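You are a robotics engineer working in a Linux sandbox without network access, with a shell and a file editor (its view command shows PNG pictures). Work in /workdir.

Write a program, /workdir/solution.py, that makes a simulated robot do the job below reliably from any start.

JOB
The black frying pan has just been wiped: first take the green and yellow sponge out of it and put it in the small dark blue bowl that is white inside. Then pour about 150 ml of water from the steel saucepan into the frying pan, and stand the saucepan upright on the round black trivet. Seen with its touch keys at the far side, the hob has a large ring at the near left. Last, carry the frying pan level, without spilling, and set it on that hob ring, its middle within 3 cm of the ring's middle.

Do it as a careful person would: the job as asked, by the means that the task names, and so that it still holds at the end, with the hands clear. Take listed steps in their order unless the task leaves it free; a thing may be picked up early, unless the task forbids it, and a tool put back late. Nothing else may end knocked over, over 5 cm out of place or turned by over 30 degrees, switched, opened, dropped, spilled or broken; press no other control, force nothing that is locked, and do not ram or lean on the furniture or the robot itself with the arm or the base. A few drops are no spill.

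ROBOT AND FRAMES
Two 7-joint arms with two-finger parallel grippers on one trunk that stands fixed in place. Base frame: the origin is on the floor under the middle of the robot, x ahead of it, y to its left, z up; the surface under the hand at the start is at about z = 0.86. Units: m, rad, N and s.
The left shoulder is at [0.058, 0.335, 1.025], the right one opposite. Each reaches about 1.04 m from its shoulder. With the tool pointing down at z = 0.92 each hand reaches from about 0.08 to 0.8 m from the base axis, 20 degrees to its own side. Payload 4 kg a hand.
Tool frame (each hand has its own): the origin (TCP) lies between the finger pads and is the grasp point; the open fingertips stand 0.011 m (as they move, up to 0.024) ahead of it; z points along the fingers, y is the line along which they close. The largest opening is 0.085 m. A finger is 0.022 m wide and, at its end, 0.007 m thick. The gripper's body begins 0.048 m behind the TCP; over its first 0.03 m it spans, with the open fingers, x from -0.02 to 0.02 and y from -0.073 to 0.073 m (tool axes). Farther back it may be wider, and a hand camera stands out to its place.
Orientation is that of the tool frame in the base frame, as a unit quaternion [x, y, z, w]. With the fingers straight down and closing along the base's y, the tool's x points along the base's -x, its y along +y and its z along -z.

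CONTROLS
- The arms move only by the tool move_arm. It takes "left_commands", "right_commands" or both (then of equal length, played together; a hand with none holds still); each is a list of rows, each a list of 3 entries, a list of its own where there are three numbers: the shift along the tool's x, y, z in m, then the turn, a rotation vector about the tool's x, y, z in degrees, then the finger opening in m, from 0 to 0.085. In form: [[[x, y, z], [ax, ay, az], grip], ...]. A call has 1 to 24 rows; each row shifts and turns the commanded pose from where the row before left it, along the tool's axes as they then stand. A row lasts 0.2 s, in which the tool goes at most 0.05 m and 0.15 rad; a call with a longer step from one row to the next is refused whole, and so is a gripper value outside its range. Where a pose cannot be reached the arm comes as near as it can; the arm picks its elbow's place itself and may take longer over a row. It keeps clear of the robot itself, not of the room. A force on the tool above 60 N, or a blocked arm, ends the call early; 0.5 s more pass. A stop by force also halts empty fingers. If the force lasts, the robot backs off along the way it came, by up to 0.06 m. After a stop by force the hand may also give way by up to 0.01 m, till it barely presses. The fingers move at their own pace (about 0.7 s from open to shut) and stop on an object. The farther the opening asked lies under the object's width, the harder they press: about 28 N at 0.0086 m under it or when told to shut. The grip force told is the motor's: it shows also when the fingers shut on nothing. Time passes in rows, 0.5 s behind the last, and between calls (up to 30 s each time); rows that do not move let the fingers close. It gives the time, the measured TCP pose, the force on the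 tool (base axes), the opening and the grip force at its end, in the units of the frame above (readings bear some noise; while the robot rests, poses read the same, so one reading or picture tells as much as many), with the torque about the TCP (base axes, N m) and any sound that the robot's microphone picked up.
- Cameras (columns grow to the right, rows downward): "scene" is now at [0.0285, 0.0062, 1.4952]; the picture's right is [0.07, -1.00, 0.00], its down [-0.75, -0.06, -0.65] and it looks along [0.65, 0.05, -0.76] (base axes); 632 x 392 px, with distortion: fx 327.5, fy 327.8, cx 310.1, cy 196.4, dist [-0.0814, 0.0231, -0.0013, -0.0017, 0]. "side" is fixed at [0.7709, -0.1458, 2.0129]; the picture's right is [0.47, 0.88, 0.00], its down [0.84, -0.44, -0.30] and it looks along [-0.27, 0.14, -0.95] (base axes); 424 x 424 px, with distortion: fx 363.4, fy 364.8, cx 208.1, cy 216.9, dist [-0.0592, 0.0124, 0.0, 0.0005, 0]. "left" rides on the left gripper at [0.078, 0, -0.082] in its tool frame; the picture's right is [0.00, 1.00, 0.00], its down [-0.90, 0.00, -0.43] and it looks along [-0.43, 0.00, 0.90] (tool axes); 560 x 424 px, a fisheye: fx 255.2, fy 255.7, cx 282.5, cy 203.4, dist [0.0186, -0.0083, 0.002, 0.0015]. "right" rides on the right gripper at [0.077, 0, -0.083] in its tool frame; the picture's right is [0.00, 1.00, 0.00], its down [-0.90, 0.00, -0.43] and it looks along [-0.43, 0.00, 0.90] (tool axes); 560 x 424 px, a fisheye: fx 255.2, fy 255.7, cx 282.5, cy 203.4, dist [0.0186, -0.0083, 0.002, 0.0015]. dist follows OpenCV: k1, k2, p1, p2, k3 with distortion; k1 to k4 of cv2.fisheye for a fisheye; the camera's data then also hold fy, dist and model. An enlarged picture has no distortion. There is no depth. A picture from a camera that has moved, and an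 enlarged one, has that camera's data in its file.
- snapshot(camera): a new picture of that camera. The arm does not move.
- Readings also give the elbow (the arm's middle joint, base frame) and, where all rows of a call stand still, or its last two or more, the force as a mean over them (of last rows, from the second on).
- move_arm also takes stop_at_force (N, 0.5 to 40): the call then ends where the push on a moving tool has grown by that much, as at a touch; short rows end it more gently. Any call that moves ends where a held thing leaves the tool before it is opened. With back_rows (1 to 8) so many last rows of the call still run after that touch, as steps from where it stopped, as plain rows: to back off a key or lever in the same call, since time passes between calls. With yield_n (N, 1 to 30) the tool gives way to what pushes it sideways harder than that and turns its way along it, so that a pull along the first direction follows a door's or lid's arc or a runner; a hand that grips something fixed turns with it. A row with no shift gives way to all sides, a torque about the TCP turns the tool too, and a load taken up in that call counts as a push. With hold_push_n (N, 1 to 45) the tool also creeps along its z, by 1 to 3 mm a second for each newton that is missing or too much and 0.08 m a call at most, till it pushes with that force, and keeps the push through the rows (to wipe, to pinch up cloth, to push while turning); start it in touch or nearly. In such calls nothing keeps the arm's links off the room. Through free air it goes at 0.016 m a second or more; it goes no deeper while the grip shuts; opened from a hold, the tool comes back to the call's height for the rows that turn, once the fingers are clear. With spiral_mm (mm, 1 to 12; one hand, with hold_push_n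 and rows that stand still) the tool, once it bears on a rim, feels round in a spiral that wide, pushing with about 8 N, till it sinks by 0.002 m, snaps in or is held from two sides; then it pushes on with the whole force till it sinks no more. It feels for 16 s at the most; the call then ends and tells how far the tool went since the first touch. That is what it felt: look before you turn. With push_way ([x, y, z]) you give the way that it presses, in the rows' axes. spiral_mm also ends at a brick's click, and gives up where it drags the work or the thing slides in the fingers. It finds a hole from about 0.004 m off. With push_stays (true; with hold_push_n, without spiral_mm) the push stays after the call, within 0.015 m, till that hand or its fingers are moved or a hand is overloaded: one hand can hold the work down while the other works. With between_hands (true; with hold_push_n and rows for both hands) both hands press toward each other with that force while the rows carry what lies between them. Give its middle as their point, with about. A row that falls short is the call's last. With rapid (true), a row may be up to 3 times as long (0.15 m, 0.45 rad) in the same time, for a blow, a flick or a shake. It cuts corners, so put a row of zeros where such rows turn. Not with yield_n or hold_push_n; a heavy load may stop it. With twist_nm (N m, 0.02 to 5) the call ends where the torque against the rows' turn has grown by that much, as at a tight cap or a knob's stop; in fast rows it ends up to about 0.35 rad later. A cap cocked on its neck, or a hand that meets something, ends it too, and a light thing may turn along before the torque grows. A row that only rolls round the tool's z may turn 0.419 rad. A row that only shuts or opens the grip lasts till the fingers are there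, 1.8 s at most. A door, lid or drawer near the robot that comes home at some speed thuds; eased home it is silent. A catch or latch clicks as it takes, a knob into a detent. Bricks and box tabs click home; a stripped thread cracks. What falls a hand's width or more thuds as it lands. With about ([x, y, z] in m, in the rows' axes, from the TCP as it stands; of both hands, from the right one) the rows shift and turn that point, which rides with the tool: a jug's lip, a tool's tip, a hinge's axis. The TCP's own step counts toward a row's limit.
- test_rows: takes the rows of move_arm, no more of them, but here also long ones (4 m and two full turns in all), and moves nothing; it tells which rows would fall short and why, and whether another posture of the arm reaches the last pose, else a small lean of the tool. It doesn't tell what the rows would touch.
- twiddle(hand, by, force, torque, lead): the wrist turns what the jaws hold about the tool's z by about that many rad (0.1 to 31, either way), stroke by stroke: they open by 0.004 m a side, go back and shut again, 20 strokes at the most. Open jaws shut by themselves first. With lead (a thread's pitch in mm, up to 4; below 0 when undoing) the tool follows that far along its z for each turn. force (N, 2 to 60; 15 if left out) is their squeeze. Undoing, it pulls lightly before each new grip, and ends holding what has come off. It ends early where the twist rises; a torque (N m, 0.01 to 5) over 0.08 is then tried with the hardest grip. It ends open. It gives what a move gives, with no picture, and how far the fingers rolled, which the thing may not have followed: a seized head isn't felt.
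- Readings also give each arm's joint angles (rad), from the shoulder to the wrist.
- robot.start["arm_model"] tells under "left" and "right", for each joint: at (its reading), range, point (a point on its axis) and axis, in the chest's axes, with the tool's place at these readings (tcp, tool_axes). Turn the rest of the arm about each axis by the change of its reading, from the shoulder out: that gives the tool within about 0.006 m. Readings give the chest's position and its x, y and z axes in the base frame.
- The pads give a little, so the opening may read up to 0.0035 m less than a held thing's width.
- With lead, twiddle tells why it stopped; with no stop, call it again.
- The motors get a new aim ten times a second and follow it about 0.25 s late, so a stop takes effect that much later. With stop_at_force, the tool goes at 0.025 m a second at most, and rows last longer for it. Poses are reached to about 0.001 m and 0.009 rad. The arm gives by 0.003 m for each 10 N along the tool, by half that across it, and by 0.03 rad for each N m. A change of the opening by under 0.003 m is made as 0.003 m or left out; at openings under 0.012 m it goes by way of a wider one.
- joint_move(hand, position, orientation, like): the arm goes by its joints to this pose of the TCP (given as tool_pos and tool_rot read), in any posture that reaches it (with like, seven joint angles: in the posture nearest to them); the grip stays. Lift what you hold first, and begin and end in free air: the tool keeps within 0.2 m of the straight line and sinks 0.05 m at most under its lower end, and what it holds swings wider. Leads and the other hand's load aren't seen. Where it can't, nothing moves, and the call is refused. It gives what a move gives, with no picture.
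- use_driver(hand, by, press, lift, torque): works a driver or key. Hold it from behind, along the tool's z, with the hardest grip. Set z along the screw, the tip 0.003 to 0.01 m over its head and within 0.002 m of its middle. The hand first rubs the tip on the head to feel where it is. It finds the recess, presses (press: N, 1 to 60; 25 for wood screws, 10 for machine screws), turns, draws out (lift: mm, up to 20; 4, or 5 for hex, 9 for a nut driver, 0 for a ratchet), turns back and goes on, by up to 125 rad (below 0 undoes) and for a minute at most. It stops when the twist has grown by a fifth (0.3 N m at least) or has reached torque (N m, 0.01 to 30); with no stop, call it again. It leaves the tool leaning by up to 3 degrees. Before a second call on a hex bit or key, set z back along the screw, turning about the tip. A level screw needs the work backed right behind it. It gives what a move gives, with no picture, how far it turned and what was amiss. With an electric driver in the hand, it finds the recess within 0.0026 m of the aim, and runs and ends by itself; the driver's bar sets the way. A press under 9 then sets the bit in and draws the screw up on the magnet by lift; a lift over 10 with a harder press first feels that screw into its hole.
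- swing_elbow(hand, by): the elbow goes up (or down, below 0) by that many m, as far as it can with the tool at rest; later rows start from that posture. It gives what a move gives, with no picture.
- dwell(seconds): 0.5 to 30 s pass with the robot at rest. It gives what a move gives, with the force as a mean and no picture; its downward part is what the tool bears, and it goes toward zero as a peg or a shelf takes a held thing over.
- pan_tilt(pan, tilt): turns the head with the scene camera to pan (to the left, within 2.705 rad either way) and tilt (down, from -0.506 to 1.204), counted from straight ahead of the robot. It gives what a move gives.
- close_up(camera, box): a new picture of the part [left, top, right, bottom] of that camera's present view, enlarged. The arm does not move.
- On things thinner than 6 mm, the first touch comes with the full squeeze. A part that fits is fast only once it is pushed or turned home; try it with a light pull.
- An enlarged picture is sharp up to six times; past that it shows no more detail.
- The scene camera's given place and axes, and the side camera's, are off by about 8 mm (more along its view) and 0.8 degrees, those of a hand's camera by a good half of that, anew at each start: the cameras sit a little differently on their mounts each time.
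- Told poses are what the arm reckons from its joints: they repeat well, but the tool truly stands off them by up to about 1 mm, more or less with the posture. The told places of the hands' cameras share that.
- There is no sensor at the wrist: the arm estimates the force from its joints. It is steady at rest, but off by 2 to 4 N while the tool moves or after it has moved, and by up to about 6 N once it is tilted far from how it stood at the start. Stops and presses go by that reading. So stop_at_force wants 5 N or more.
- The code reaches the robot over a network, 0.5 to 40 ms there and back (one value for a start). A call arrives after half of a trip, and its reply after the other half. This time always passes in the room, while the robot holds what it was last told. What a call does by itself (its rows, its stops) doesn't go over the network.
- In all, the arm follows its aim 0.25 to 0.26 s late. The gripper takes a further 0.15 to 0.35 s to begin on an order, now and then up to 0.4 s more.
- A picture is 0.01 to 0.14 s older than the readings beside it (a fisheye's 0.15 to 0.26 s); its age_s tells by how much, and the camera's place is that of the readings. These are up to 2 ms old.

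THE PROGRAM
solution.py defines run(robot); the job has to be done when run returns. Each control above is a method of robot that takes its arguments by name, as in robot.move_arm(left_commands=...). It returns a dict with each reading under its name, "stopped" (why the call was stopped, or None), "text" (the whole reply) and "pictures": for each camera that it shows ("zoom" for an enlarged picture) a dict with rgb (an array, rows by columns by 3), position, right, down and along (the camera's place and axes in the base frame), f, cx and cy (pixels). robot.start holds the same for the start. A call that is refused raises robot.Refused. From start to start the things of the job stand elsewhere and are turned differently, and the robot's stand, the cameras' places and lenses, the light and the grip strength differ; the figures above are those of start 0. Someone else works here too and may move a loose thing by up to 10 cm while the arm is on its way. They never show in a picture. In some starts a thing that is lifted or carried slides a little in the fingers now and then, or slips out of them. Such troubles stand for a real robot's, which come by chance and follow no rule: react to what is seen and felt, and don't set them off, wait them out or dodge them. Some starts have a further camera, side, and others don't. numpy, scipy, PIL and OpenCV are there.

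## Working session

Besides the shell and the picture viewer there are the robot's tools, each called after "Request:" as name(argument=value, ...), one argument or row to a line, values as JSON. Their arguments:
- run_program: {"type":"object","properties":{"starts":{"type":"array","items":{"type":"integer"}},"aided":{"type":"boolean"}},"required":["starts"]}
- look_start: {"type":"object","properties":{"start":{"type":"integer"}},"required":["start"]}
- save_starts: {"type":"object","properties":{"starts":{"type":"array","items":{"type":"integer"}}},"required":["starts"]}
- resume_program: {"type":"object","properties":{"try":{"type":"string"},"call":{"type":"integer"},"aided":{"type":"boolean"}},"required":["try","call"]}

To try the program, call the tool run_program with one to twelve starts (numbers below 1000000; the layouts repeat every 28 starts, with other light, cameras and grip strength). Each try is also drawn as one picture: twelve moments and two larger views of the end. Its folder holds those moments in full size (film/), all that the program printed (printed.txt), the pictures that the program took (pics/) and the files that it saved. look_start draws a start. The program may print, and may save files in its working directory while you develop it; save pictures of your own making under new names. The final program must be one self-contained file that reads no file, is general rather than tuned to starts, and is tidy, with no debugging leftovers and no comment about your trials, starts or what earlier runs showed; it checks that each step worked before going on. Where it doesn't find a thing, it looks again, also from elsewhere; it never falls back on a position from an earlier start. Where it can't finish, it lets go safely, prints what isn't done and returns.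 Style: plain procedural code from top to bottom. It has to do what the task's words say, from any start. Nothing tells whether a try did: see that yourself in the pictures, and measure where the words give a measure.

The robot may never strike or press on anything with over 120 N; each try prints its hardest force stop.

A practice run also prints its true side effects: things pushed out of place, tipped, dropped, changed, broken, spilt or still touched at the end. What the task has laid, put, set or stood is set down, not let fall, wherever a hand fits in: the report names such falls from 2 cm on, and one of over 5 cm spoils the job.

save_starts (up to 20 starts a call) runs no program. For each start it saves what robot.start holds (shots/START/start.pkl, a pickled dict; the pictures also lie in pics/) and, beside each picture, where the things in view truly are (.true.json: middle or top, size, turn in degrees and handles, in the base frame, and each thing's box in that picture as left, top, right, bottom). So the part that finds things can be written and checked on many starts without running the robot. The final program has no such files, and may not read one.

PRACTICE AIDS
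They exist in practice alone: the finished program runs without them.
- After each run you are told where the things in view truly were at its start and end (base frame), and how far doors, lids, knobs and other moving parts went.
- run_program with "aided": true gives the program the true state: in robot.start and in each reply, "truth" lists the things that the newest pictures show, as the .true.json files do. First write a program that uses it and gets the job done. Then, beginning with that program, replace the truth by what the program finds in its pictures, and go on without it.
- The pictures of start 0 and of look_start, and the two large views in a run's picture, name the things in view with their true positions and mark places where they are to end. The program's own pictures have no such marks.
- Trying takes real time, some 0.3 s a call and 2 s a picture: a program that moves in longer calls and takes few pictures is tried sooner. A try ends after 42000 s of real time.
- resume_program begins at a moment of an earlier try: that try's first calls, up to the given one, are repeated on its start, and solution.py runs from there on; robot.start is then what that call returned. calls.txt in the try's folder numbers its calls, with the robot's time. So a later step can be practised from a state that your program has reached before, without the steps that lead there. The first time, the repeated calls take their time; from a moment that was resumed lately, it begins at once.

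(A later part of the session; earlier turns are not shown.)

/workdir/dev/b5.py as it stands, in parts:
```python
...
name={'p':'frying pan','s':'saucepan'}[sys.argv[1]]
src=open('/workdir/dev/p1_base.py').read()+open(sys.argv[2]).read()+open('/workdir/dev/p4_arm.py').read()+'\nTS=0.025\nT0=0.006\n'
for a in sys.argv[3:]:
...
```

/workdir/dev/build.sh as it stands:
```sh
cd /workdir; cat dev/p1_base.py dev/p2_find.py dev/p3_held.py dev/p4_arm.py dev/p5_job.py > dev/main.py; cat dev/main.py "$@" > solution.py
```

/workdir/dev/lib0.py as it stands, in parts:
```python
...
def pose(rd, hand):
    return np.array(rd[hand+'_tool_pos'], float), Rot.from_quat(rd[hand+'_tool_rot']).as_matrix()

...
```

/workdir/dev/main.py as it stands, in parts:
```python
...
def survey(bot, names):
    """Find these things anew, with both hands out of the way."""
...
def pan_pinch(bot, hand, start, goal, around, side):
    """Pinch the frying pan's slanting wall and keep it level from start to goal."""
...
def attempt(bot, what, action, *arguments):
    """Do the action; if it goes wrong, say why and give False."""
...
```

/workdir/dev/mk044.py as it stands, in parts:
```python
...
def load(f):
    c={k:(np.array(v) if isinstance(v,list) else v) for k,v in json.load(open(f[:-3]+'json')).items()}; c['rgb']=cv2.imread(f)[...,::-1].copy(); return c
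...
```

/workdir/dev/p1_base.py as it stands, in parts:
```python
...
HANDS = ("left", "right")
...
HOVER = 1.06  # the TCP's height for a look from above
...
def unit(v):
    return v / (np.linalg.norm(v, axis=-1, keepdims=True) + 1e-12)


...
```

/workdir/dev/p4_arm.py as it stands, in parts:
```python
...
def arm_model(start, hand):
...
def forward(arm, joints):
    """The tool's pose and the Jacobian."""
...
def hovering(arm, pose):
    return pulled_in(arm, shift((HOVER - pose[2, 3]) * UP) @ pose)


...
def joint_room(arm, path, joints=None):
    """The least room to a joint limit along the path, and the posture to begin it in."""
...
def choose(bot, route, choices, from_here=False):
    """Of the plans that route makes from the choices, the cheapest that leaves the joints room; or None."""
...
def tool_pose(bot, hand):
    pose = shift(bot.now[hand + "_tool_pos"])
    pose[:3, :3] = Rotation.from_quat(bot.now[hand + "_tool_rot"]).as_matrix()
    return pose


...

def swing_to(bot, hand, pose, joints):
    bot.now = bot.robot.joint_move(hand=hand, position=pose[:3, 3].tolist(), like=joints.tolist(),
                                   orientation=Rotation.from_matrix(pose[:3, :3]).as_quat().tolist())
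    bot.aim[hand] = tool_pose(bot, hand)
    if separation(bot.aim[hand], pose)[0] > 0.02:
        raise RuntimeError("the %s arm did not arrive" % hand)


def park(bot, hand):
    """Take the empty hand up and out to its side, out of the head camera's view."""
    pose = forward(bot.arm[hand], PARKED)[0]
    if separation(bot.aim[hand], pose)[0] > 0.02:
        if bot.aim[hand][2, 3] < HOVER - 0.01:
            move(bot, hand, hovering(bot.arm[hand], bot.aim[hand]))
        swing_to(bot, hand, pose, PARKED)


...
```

View /workdir/dev/ends046.png

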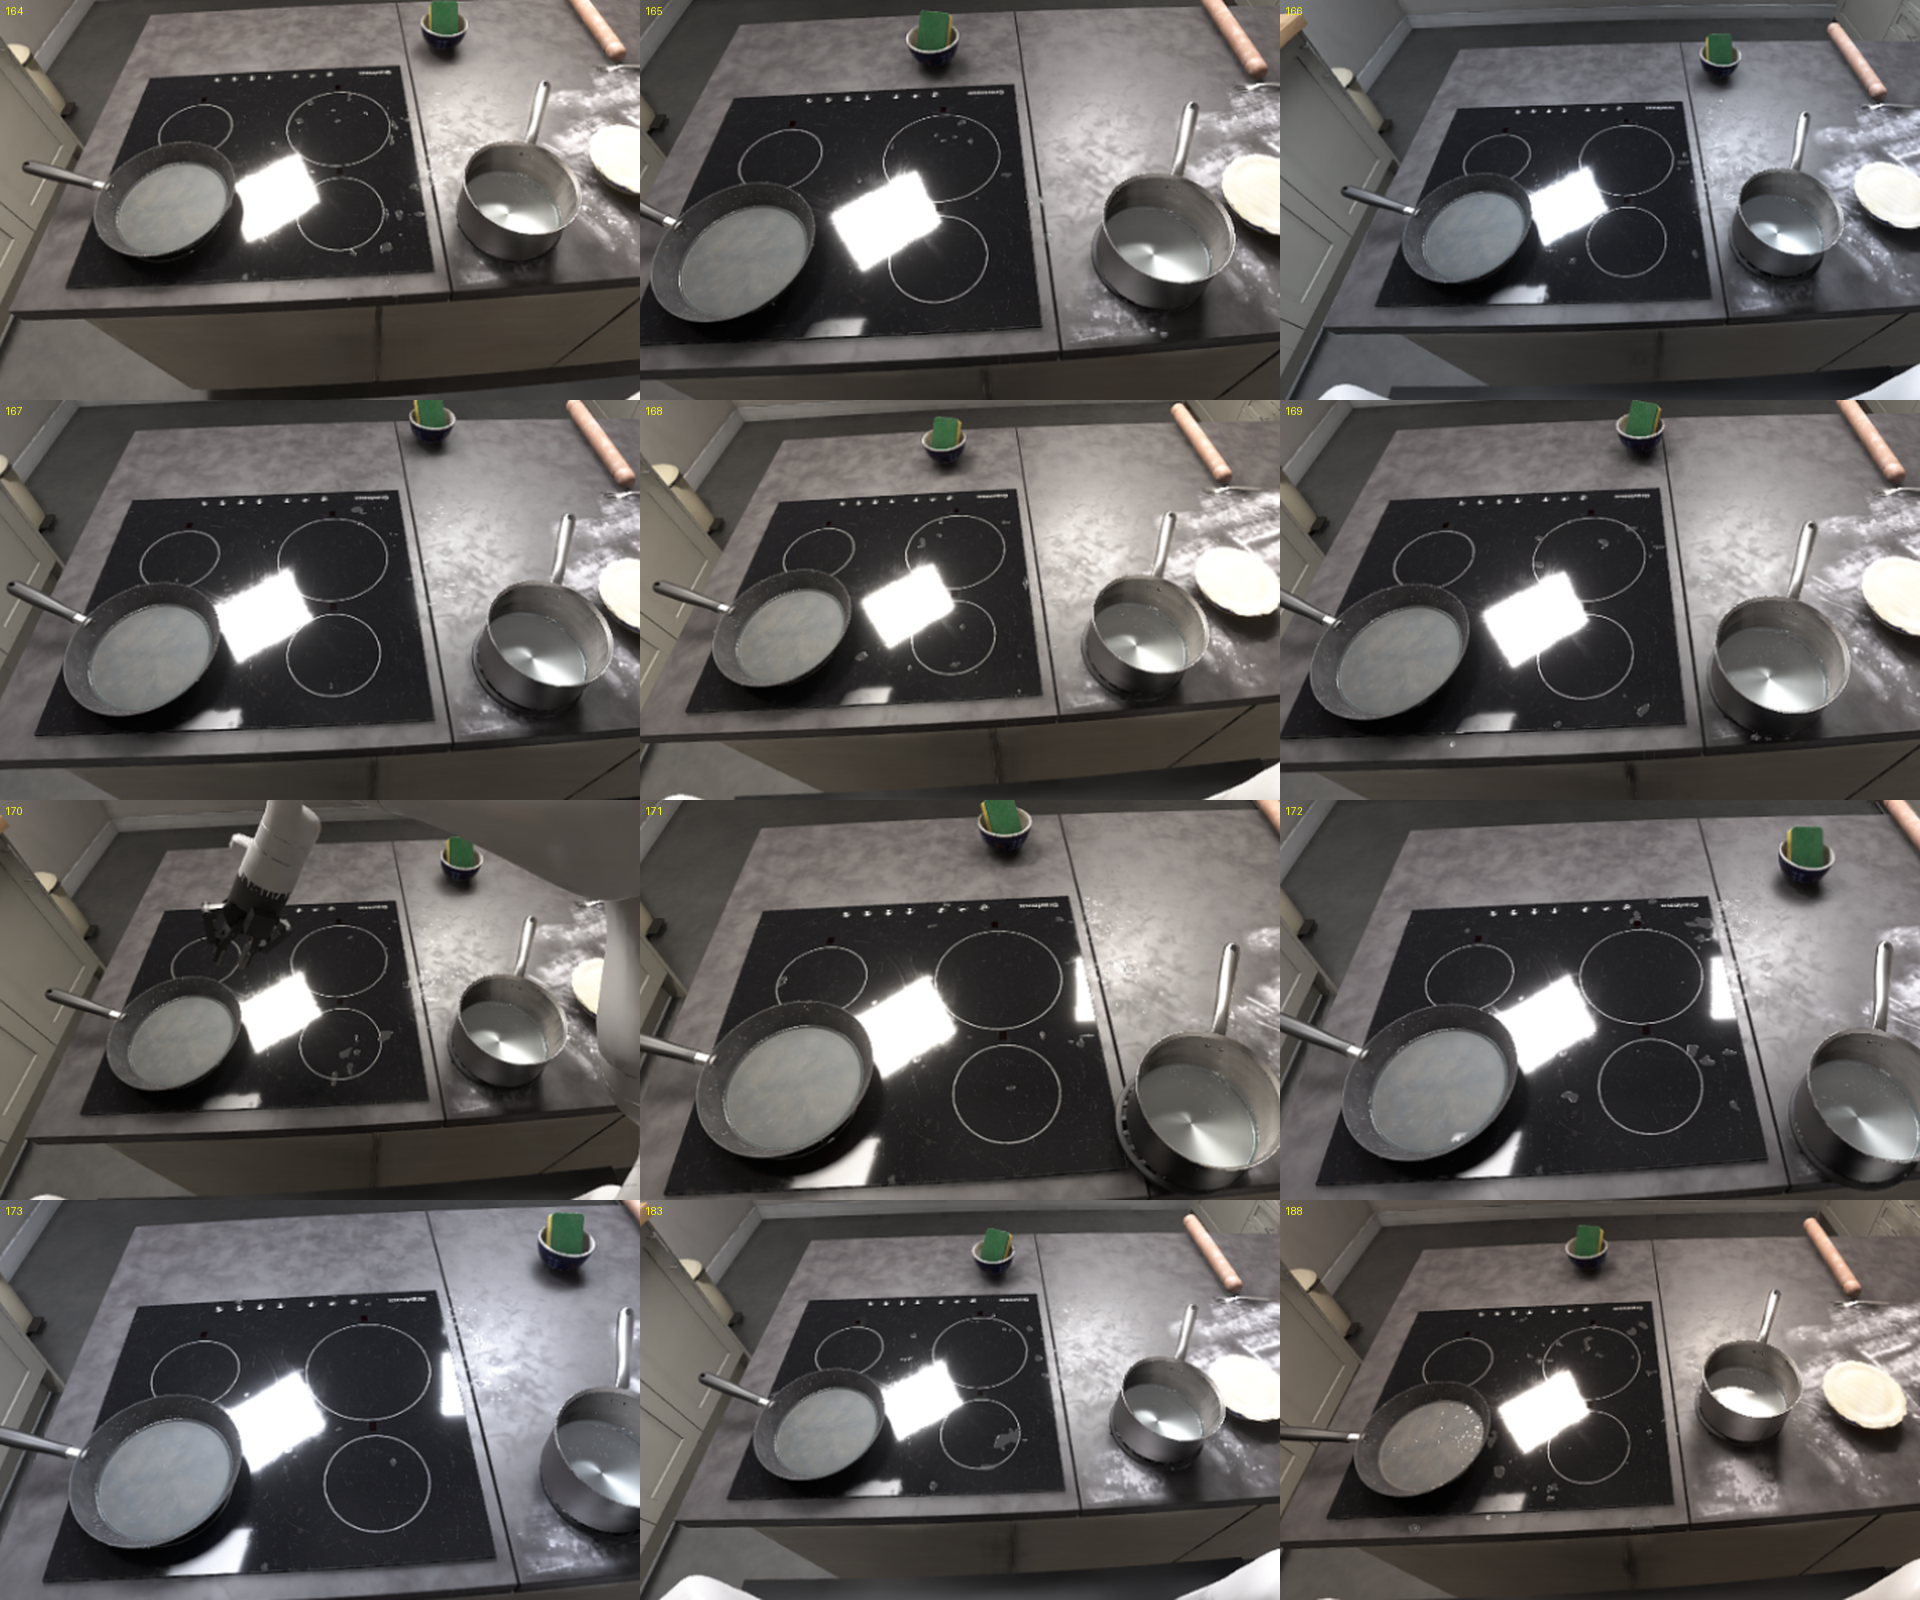

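View /workdir/dev/regrip188.png

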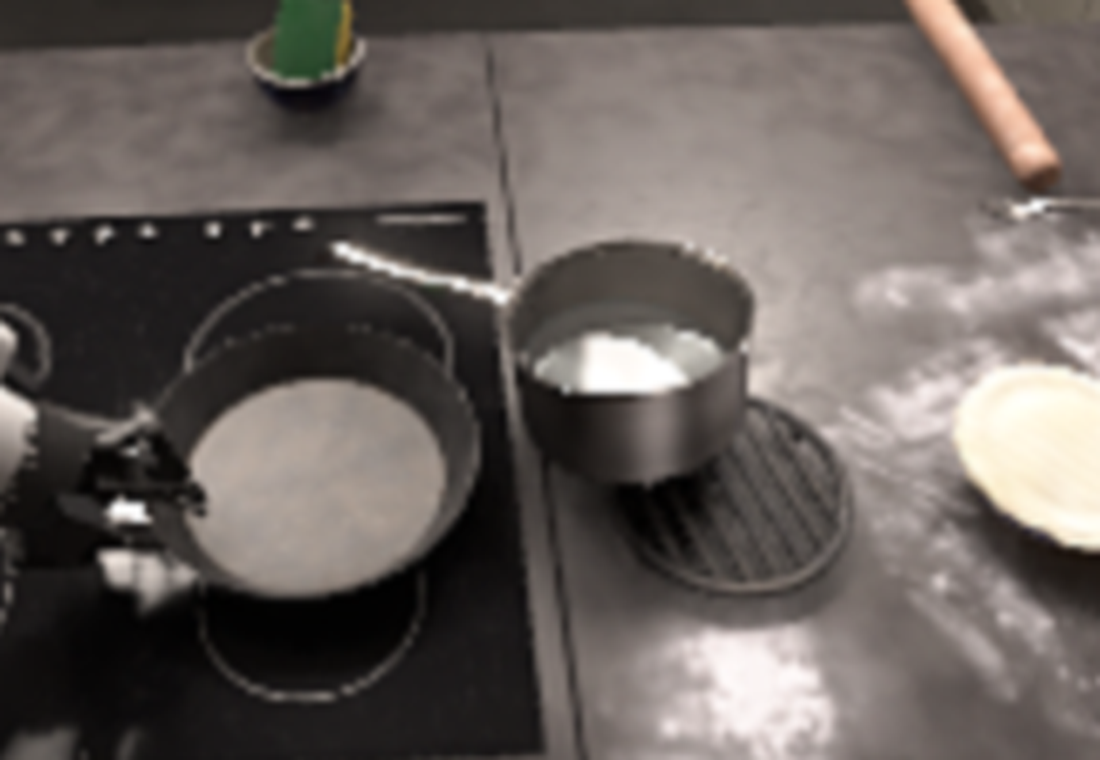

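```bash
cd /workdir && grep -l "no way there" runs/*/printed.txt; python3 - <<'E'
import re
p='/workdir/dev/p4_arm.py'
s=open(p).read()
old='''def swing_to(bot, hand, pose, joints):
    bot.now = bot.robot.joint_move('''
new='''def joint_move(bot, hand, pose, joints):
    bot.now = bot.robot.joint_move('''
assert old in s
s=s.replace(old,new)
old2='''def park(bot, hand):'''
new2='''def swing_to(bot, hand, pose, joints):
    """Go to the pose by the joints; if that is refused, by way of the posture halfway there."""
    try:
        joint_move(bot, hand, pose, joints)
    except bot.robot.Refused:
        half = (joints + bot.now[hand + "_joint angles"]) / 2
        middle = forward(bot.arm[hand], half)[0]
        joint_move(bot, hand, middle if middle[2, 3] > HOVER else hovering(bot.arm[hand], middle), half)
        joint_move(bot, hand, pose, joints)


def park(bot, hand):'''
s=s.replace(old2,new2)
open(p,'w').write(s)
E
cat > dev/e24.py <<'E'


def run(robot):
    bot = SimpleNamespace(robot=robot, now=robot.start, place={}, facing={}, evidence={}, load={}, keep_ml=None,
                          grip=dict.fromkeys(HANDS, 0.085), arm={hand: arm_model(robot.start, hand) for hand in HANDS})
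    bot.aim = {hand: tool_pose(bot, hand) for hand in HANDS}
    survey(bot, ["frying pan", "saucepan", "bowl", "ring"])
    global joint_move
    plain = joint_move
    def loud(bot, hand, pose, joints):
        q = np.array(bot.now[hand + "_joint angles"])
        pts = np.array([forward(bot.arm[hand], q + s * (joints - q))[0][:3, 3] for s in np.linspace(0, 1, 41)])
        d = np.linalg.norm(np.cross(pts - pts[0], unit(pts[-1] - pts[0])), axis=1).max()
        try:
            plain(bot, hand, pose, joints)
            print("   ok      bow %.3f sink %.3f" % (d, min(pts[0, 2], pts[-1, 2]) - pts[:, 2].min()), np.round(pose[:3, 3], 2))
        except robot.Refused as e:
            print("   REFUSED bow %.3f sink %.3f" % (d, min(pts[0, 2], pts[-1, 2]) - pts[:, 2].min()), e)
            raise
    joint_move = loud
    left = choose(bot, pan_route, list(product((35, 50, -35), (1, -1), (0, -30, 30))))
    for around, side in product(range(140, 241, 20), (1, -1)):
        plan = pan_pinch(bot, "right", left.start, left.goal, around, side)
        room, q = joint_room(bot.arm["right"], plan.path)
        if room > 0.2:
            print(around, side, round(room, 2))
            attempt(bot, "to", swing_to, "right", plan.path[0], q)
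            attempt(bot, "move", move, "right", plan.path[4])
            attempt(bot, "park", park, "right")
E
sh dev/build.sh dev/e24.py
```

```text
runs/046_start170/printed.txt
```

Request:
run_program(
  starts=[170],
  aided=true,
)

```text
start 170: the program ran to its end; ended at 62 s after 13 calls; force stops 0; side effects: none; picture: runs/047_start170/film.png
truly, at the start (base frame, m): sponge middle [0.596, 0.025, 0.886]; navy flowered bowl middle [0.891, -0.307, 0.89], turned 50.0 degrees; saucepan middle [0.59, -0.353, 0.909], turned -90.0 degrees; frying pan middle [0.621, 0.095, 0.903], turned 70.0 degrees; trivet top [0.358, -0.259, 0.878], turned -98.0 degrees; hob back right ring top [0.398, 0.32, 0.866], turned 90.0 degrees; trivet middle [0.358, -0.259, 0.869], turned -98.0 degrees; meat pie middle [0.448, -0.522, 0.881], turned 90.0 degrees
truly, at the end (base frame, m): sponge middle [0.596, 0.025, 0.886]; navy flowered bowl middle [0.891, -0.307, 0.89], turned 50.0 degrees; saucepan middle [0.59, -0.353, 0.909], turned -90.0 degrees; frying pan middle [0.621, 0.095, 0.903], turned 70.0 degrees; trivet top [0.358, -0.259, 0.878], turned -98.0 degrees; hob back right ring top [0.398, 0.32, 0.866], turned 90.0 degrees; meat pie middle [0.447, -0.742, 0.881], turned 90.0 degrees; pastry brush middle [0.28, -0.667, 0.869], turned 90.0 degrees; meat pie middle [0.448, -0.522, 0.881], turned 90.0 degrees; flour bag middle [0.527, -0.971, 0.946], turned 134.0 degrees
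truly, parts that move: hob power key slides from 0 (shut) to 2 (open) mm: -0 at the start, -0 to -0 on the way, -0 at the end; hob minus key slides from 0 (shut) to 2 (open) mm: -0 at the start, -0 to -0 on the way, -0 at the end; hob one zone key slides from 0 (shut) to 2 (open) mm: -0 at the start, -0 to -0 on the way, -0 at the end; hob two zone key slides from 0 (shut) to 2 (open) mm: -0 at the start, -0 to -0 on the way, -0 at the end; hob four zone key slides from 0 (shut) to 2 (open) mm: -0 at the start, -0 to -0 on the way, -0 at the end
140 1 0.61
   ok      bow 0.111 sink 0.000 [ 0.52 -0.13  1.06]
   ok      bow 0.267 sink 0.000 [ 0.35 -0.73  1.17]
160 1 0.72
   ok      bow 0.104 sink 0.000 [ 0.58 -0.14  1.06]
   ok      bow 0.247 sink 0.000 [ 0.35 -0.73  1.17]
180 1 0.31
   ok      bow 0.116 sink 0.000 [ 0.64 -0.13  1.06]
   ok      bow 0.238 sink 0.000 [ 0.35 -0.73  1.17]
```

```bash
cd /workdir && python3 - <<'E'
s=open('dev/e24.py').read()
s=s.replace('''    survey(bot, ["frying pan", "saucepan", "bowl", "ring"])\n''','''    print(bot.now["right_joint angles"], bot.now["right_tool_pos"], bot.now["right_tool_rot"], bot.now["right_elbow"], bot.now["left_tool_pos"])\n''')
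s=s[:s.index("    left = choose(")]+'''    attempt(bot, "park", park_both)
    print(bot.now["right_joint angles"], bot.now["right_tool_pos"])
'''
s=s.replace("def run(robot):\n","def run(robot):\n    print('arm_model' in robot.start)\n    robot.start.setdefault('arm_model', ARM_MODEL)\n")
import pickle,glob,json
import numpy as np
st=pickle.load(open(sorted(glob.glob('shots/*/start.pkl'))[0],'rb'))
am=json.loads(json.dumps(st['arm_model'],default=lambda a:np.asarray(a).tolist()))
open('dev/e25.py','w').write("\n\nARM_MODEL = "+repr(am)+"\n"+s)
E
sh dev/build.sh dev/e25.py && python3 -c "import ast;ast.parse(open('/workdir/solution.py').read())"
```

```text
(no output)
```

Request:
resume_program(
  try="046_start170",
  call=149,
)

```text
start 170: the program ran to its end; ended at 304 s after 1 calls; force stops 0; side effects: none; picture: runs/048_start170/film.png
truly, at the start (base frame, m): sponge middle [0.596, 0.025, 0.886]; navy flowered bowl middle [0.891, -0.307, 0.89], turned 50.0 degrees; saucepan middle [0.59, -0.353, 0.909], turned -90.0 degrees; frying pan middle [0.621, 0.095, 0.903], turned 70.0 degrees; trivet top [0.358, -0.259, 0.878], turned -98.0 degrees; hob back right ring top [0.398, 0.32, 0.866], turned 90.0 degrees; trivet middle [0.358, -0.259, 0.869], turned -98.0 degrees; meat pie middle [0.448, -0.522, 0.881], turned 90.0 degrees
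truly, at the end (base frame, m): sponge middle [0.904, -0.306, 0.915]; navy flowered bowl middle [0.891, -0.307, 0.89], turned 50.0 degrees; saucepan middle [0.432, -0.298, 0.927], turned -26.0 degrees; frying pan middle [0.427, 0.392, 0.903], turned 74.0 degrees; trivet top [0.358, -0.259, 0.878], turned -98.0 degrees; hob back right ring top [0.398, 0.32, 0.866], turned 90.0 degrees; meat pie middle [0.447, -0.742, 0.881], turned 90.0 degrees; pastry brush middle [0.28, -0.667, 0.869], turned 90.0 degrees; meat pie middle [0.448, -0.522, 0.881], turned 90.0 degrees; flour bag middle [0.527, -0.971, 0.946], turned 134.0 degrees
truly, parts that move: hob power key slides from 0 (shut) to 2 (open) mm: -0 at the start, -0 to -0 on the way, -0 at the end; hob minus key slides from 0 (shut) to 2 (open) mm: -0 at the start, -0 to -0 on the way, -0 at the end; hob one zone key slides from 0 (shut) to 2 (open) mm: -0 at the start, -0 to -0 on the way, -0 at the end; hob two zone key slides from 0 (shut) to 2 (open) mm: -0 at the start, -0 to -0 on the way, -0 at the end; hob four zone key slides from 0 (shut) to 2 (open) mm: -0 at the start, -0 to -0 on the way, -0 at the end
True
[0.672, 0.604, -0.04, 1.129, -0.515, 1.199, -0.3] [0.4392, 0.1802, 1.0589] [0.953, 0.126, -0.035, -0.274] [0.2502, -0.1859, 1.3711] [0.3463, 0.7282, 1.1698]
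   ok      bow 0.234 sink 0.000 [ 0.35 -0.73  1.17]
[-0.93, 0.25, 0.03, 1.203, -0.01, 1.449, 0.009] [0.3461, -0.7275, 1.1693]
```

```bash
cd /workdir && python3 - <<'E'
s=open('dev/e24.py').read()
s=s.replace('''        try:
            plain(bot''','''        count[0] += 1
        if count[0] % 3 == 1:
            raise robot.Refused("made up")
        try:
            plain(bot''').replace("    plain = joint_move\n","    plain, count = joint_move, [0]\n")
s+='''    attempt(bot, "sponge", sponge_to_bowl)
    attempt(bot, "places", find_places)
    attempt(bot, "park", park_both)
'''
open('dev/e26.py','w').write(s)
E
sh dev/build.sh dev/e26.py
```

```text
(no output)
```

Request:
run_program(
  starts=[170],
  aided=true,
)

```text
start 170: the program ran to its end; ended at 137 s after 61 calls; force stops 0; side effects: none; picture: runs/049_start170/film.png
truly, at the start (base frame, m): sponge middle [0.596, 0.025, 0.886]; navy flowered bowl middle [0.891, -0.307, 0.89], turned 50.0 degrees; saucepan middle [0.59, -0.353, 0.909], turned -90.0 degrees; frying pan middle [0.621, 0.095, 0.903], turned 70.0 degrees; trivet top [0.358, -0.259, 0.878], turned -98.0 degrees; hob back right ring top [0.398, 0.32, 0.866], turned 90.0 degrees; trivet middle [0.358, -0.259, 0.869], turned -98.0 degrees; meat pie middle [0.448, -0.522, 0.881], turned 90.0 degrees
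truly, at the end (base frame, m): sponge middle [0.902, -0.308, 0.914]; navy flowered bowl middle [0.891, -0.307, 0.89], turned 50.0 degrees; saucepan middle [0.59, -0.353, 0.909], turned -90.0 degrees; frying pan middle [0.621, 0.095, 0.903], turned 70.0 degrees; trivet top [0.358, -0.259, 0.878], turned -98.0 degrees; hob back right ring top [0.398, 0.32, 0.866], turned 90.0 degrees; meat pie middle [0.447, -0.742, 0.881], turned 90.0 degrees; pastry brush middle [0.28, -0.667, 0.869], turned 90.0 degrees; meat pie middle [0.448, -0.522, 0.881], turned 90.0 degrees; flour bag middle [0.527, -0.971, 0.946], turned 134.0 degrees
truly, parts that move: hob power key slides from 0 (shut) to 2 (open) mm: -0 at the start, -0 to -0 on the way, -0 at the end; hob minus key slides from 0 (shut) to 2 (open) mm: -0 at the start, -0 to -0 on the way, -0 at the end; hob one zone key slides from 0 (shut) to 2 (open) mm: -0 at the start, -0 to -0 on the way, -0 at the end; hob two zone key slides from 0 (shut) to 2 (open) mm: -0 at the start, -0 to -0 on the way, -0 at the end; hob four zone key slides from 0 (shut) to 2 (open) mm: -0 at the start, -0 to -0 on the way, -0 at the end; hob plus key slides from 0 (shut) to 2 (open) mm: -0 at the start, -0 to -0 on the way, -0 at the end
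140 1 0.6
   ok      bow 0.031 sink 0.000 [ 0.54 -0.45  1.11]
   ok      bow 0.027 sink 0.000 [ 0.52 -0.13  1.06]
   ok      bow 0.075 sink 0.000 [ 0.61 -0.29  1.11]
   ok      bow 0.069 sink 0.000 [ 0.35 -0.73  1.17]
160 1 0.74
   ok      bow 0.028 sink 0.000 [ 0.56 -0.47  1.11]
   ok      bow 0.025 sink 0.000 [ 0.58 -0.14  1.06]
   ok      bow 0.066 sink 0.000 [ 0.61 -0.3   1.11]
   ok      bow 0.066 sink 0.000 [ 0.35 -0.73  1.17]
180 1 0.34
   ok      bow 0.030 sink 0.000 [ 0.59 -0.49  1.11]
   ok      bow 0.030 sink 0.000 [ 0.63 -0.13  1.06]
   ok      bow 0.064 sink 0.000 [ 0.62 -0.32  1.11]
   ok      bow 0.062 sink 0.000 [ 0.35 -0.73  1.17]
   ok      bow 0.041 sink 0.000 [ 0.61 -0.43  1.12]
   ok      bow 0.044 sink 0.000 [0.59 0.01 1.06]
   ok      bow 0.032 sink 0.000 [ 0.65 -0.63  1.11]
   ok      bow 0.028 sink 0.000 [ 0.35 -0.73  1.17]
   ok      bow 0.025 sink 0.000 [ 0.44 -0.46  1.12]
   ok      bow 0.022 sink 0.000 [ 0.34 -0.25  1.06]
   ok      bow 0.017 sink 0.000 [0.43 0.52 1.11]
   ok      bow 0.015 sink 0.000 [0.39 0.32 1.06]
   ok      bow 0.015 sink 0.000 [0.43 0.52 1.11]
   ok      bow 0.017 sink 0.000 [0.35 0.73 1.17]
   ok      bow 0.022 sink 0.000 [ 0.44 -0.47  1.12]
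   ok      bow 0.024 sink 0.000 [ 0.35 -0.73  1.17]
```

```bash
cd /workdir && sh dev/build.sh && diff dev/old/solution_046.py solution.py; cp solution.py dev/old/solution_050.py
```

```text
517c517
< def swing_to(bot, hand, pose, joints):
---
> def joint_move(bot, hand, pose, joints):
522a523,533
> 
> 
> def swing_to(bot, hand, pose, joints):
>     """Go to the pose by the joints; if that is refused, by way of the posture halfway there."""
>     try:
>         joint_move(bot, hand, pose, joints)
>     except bot.robot.Refused:
>         half = (joints + bot.now[hand + "_joint angles"]) / 2
>         middle = forward(bot.arm[hand], half)[0]
>         joint_move(bot, hand, middle if middle[2, 3] > HOVER else hovering(bot.arm[hand], middle), half)
>         joint_move(bot, hand, pose, joints)
```

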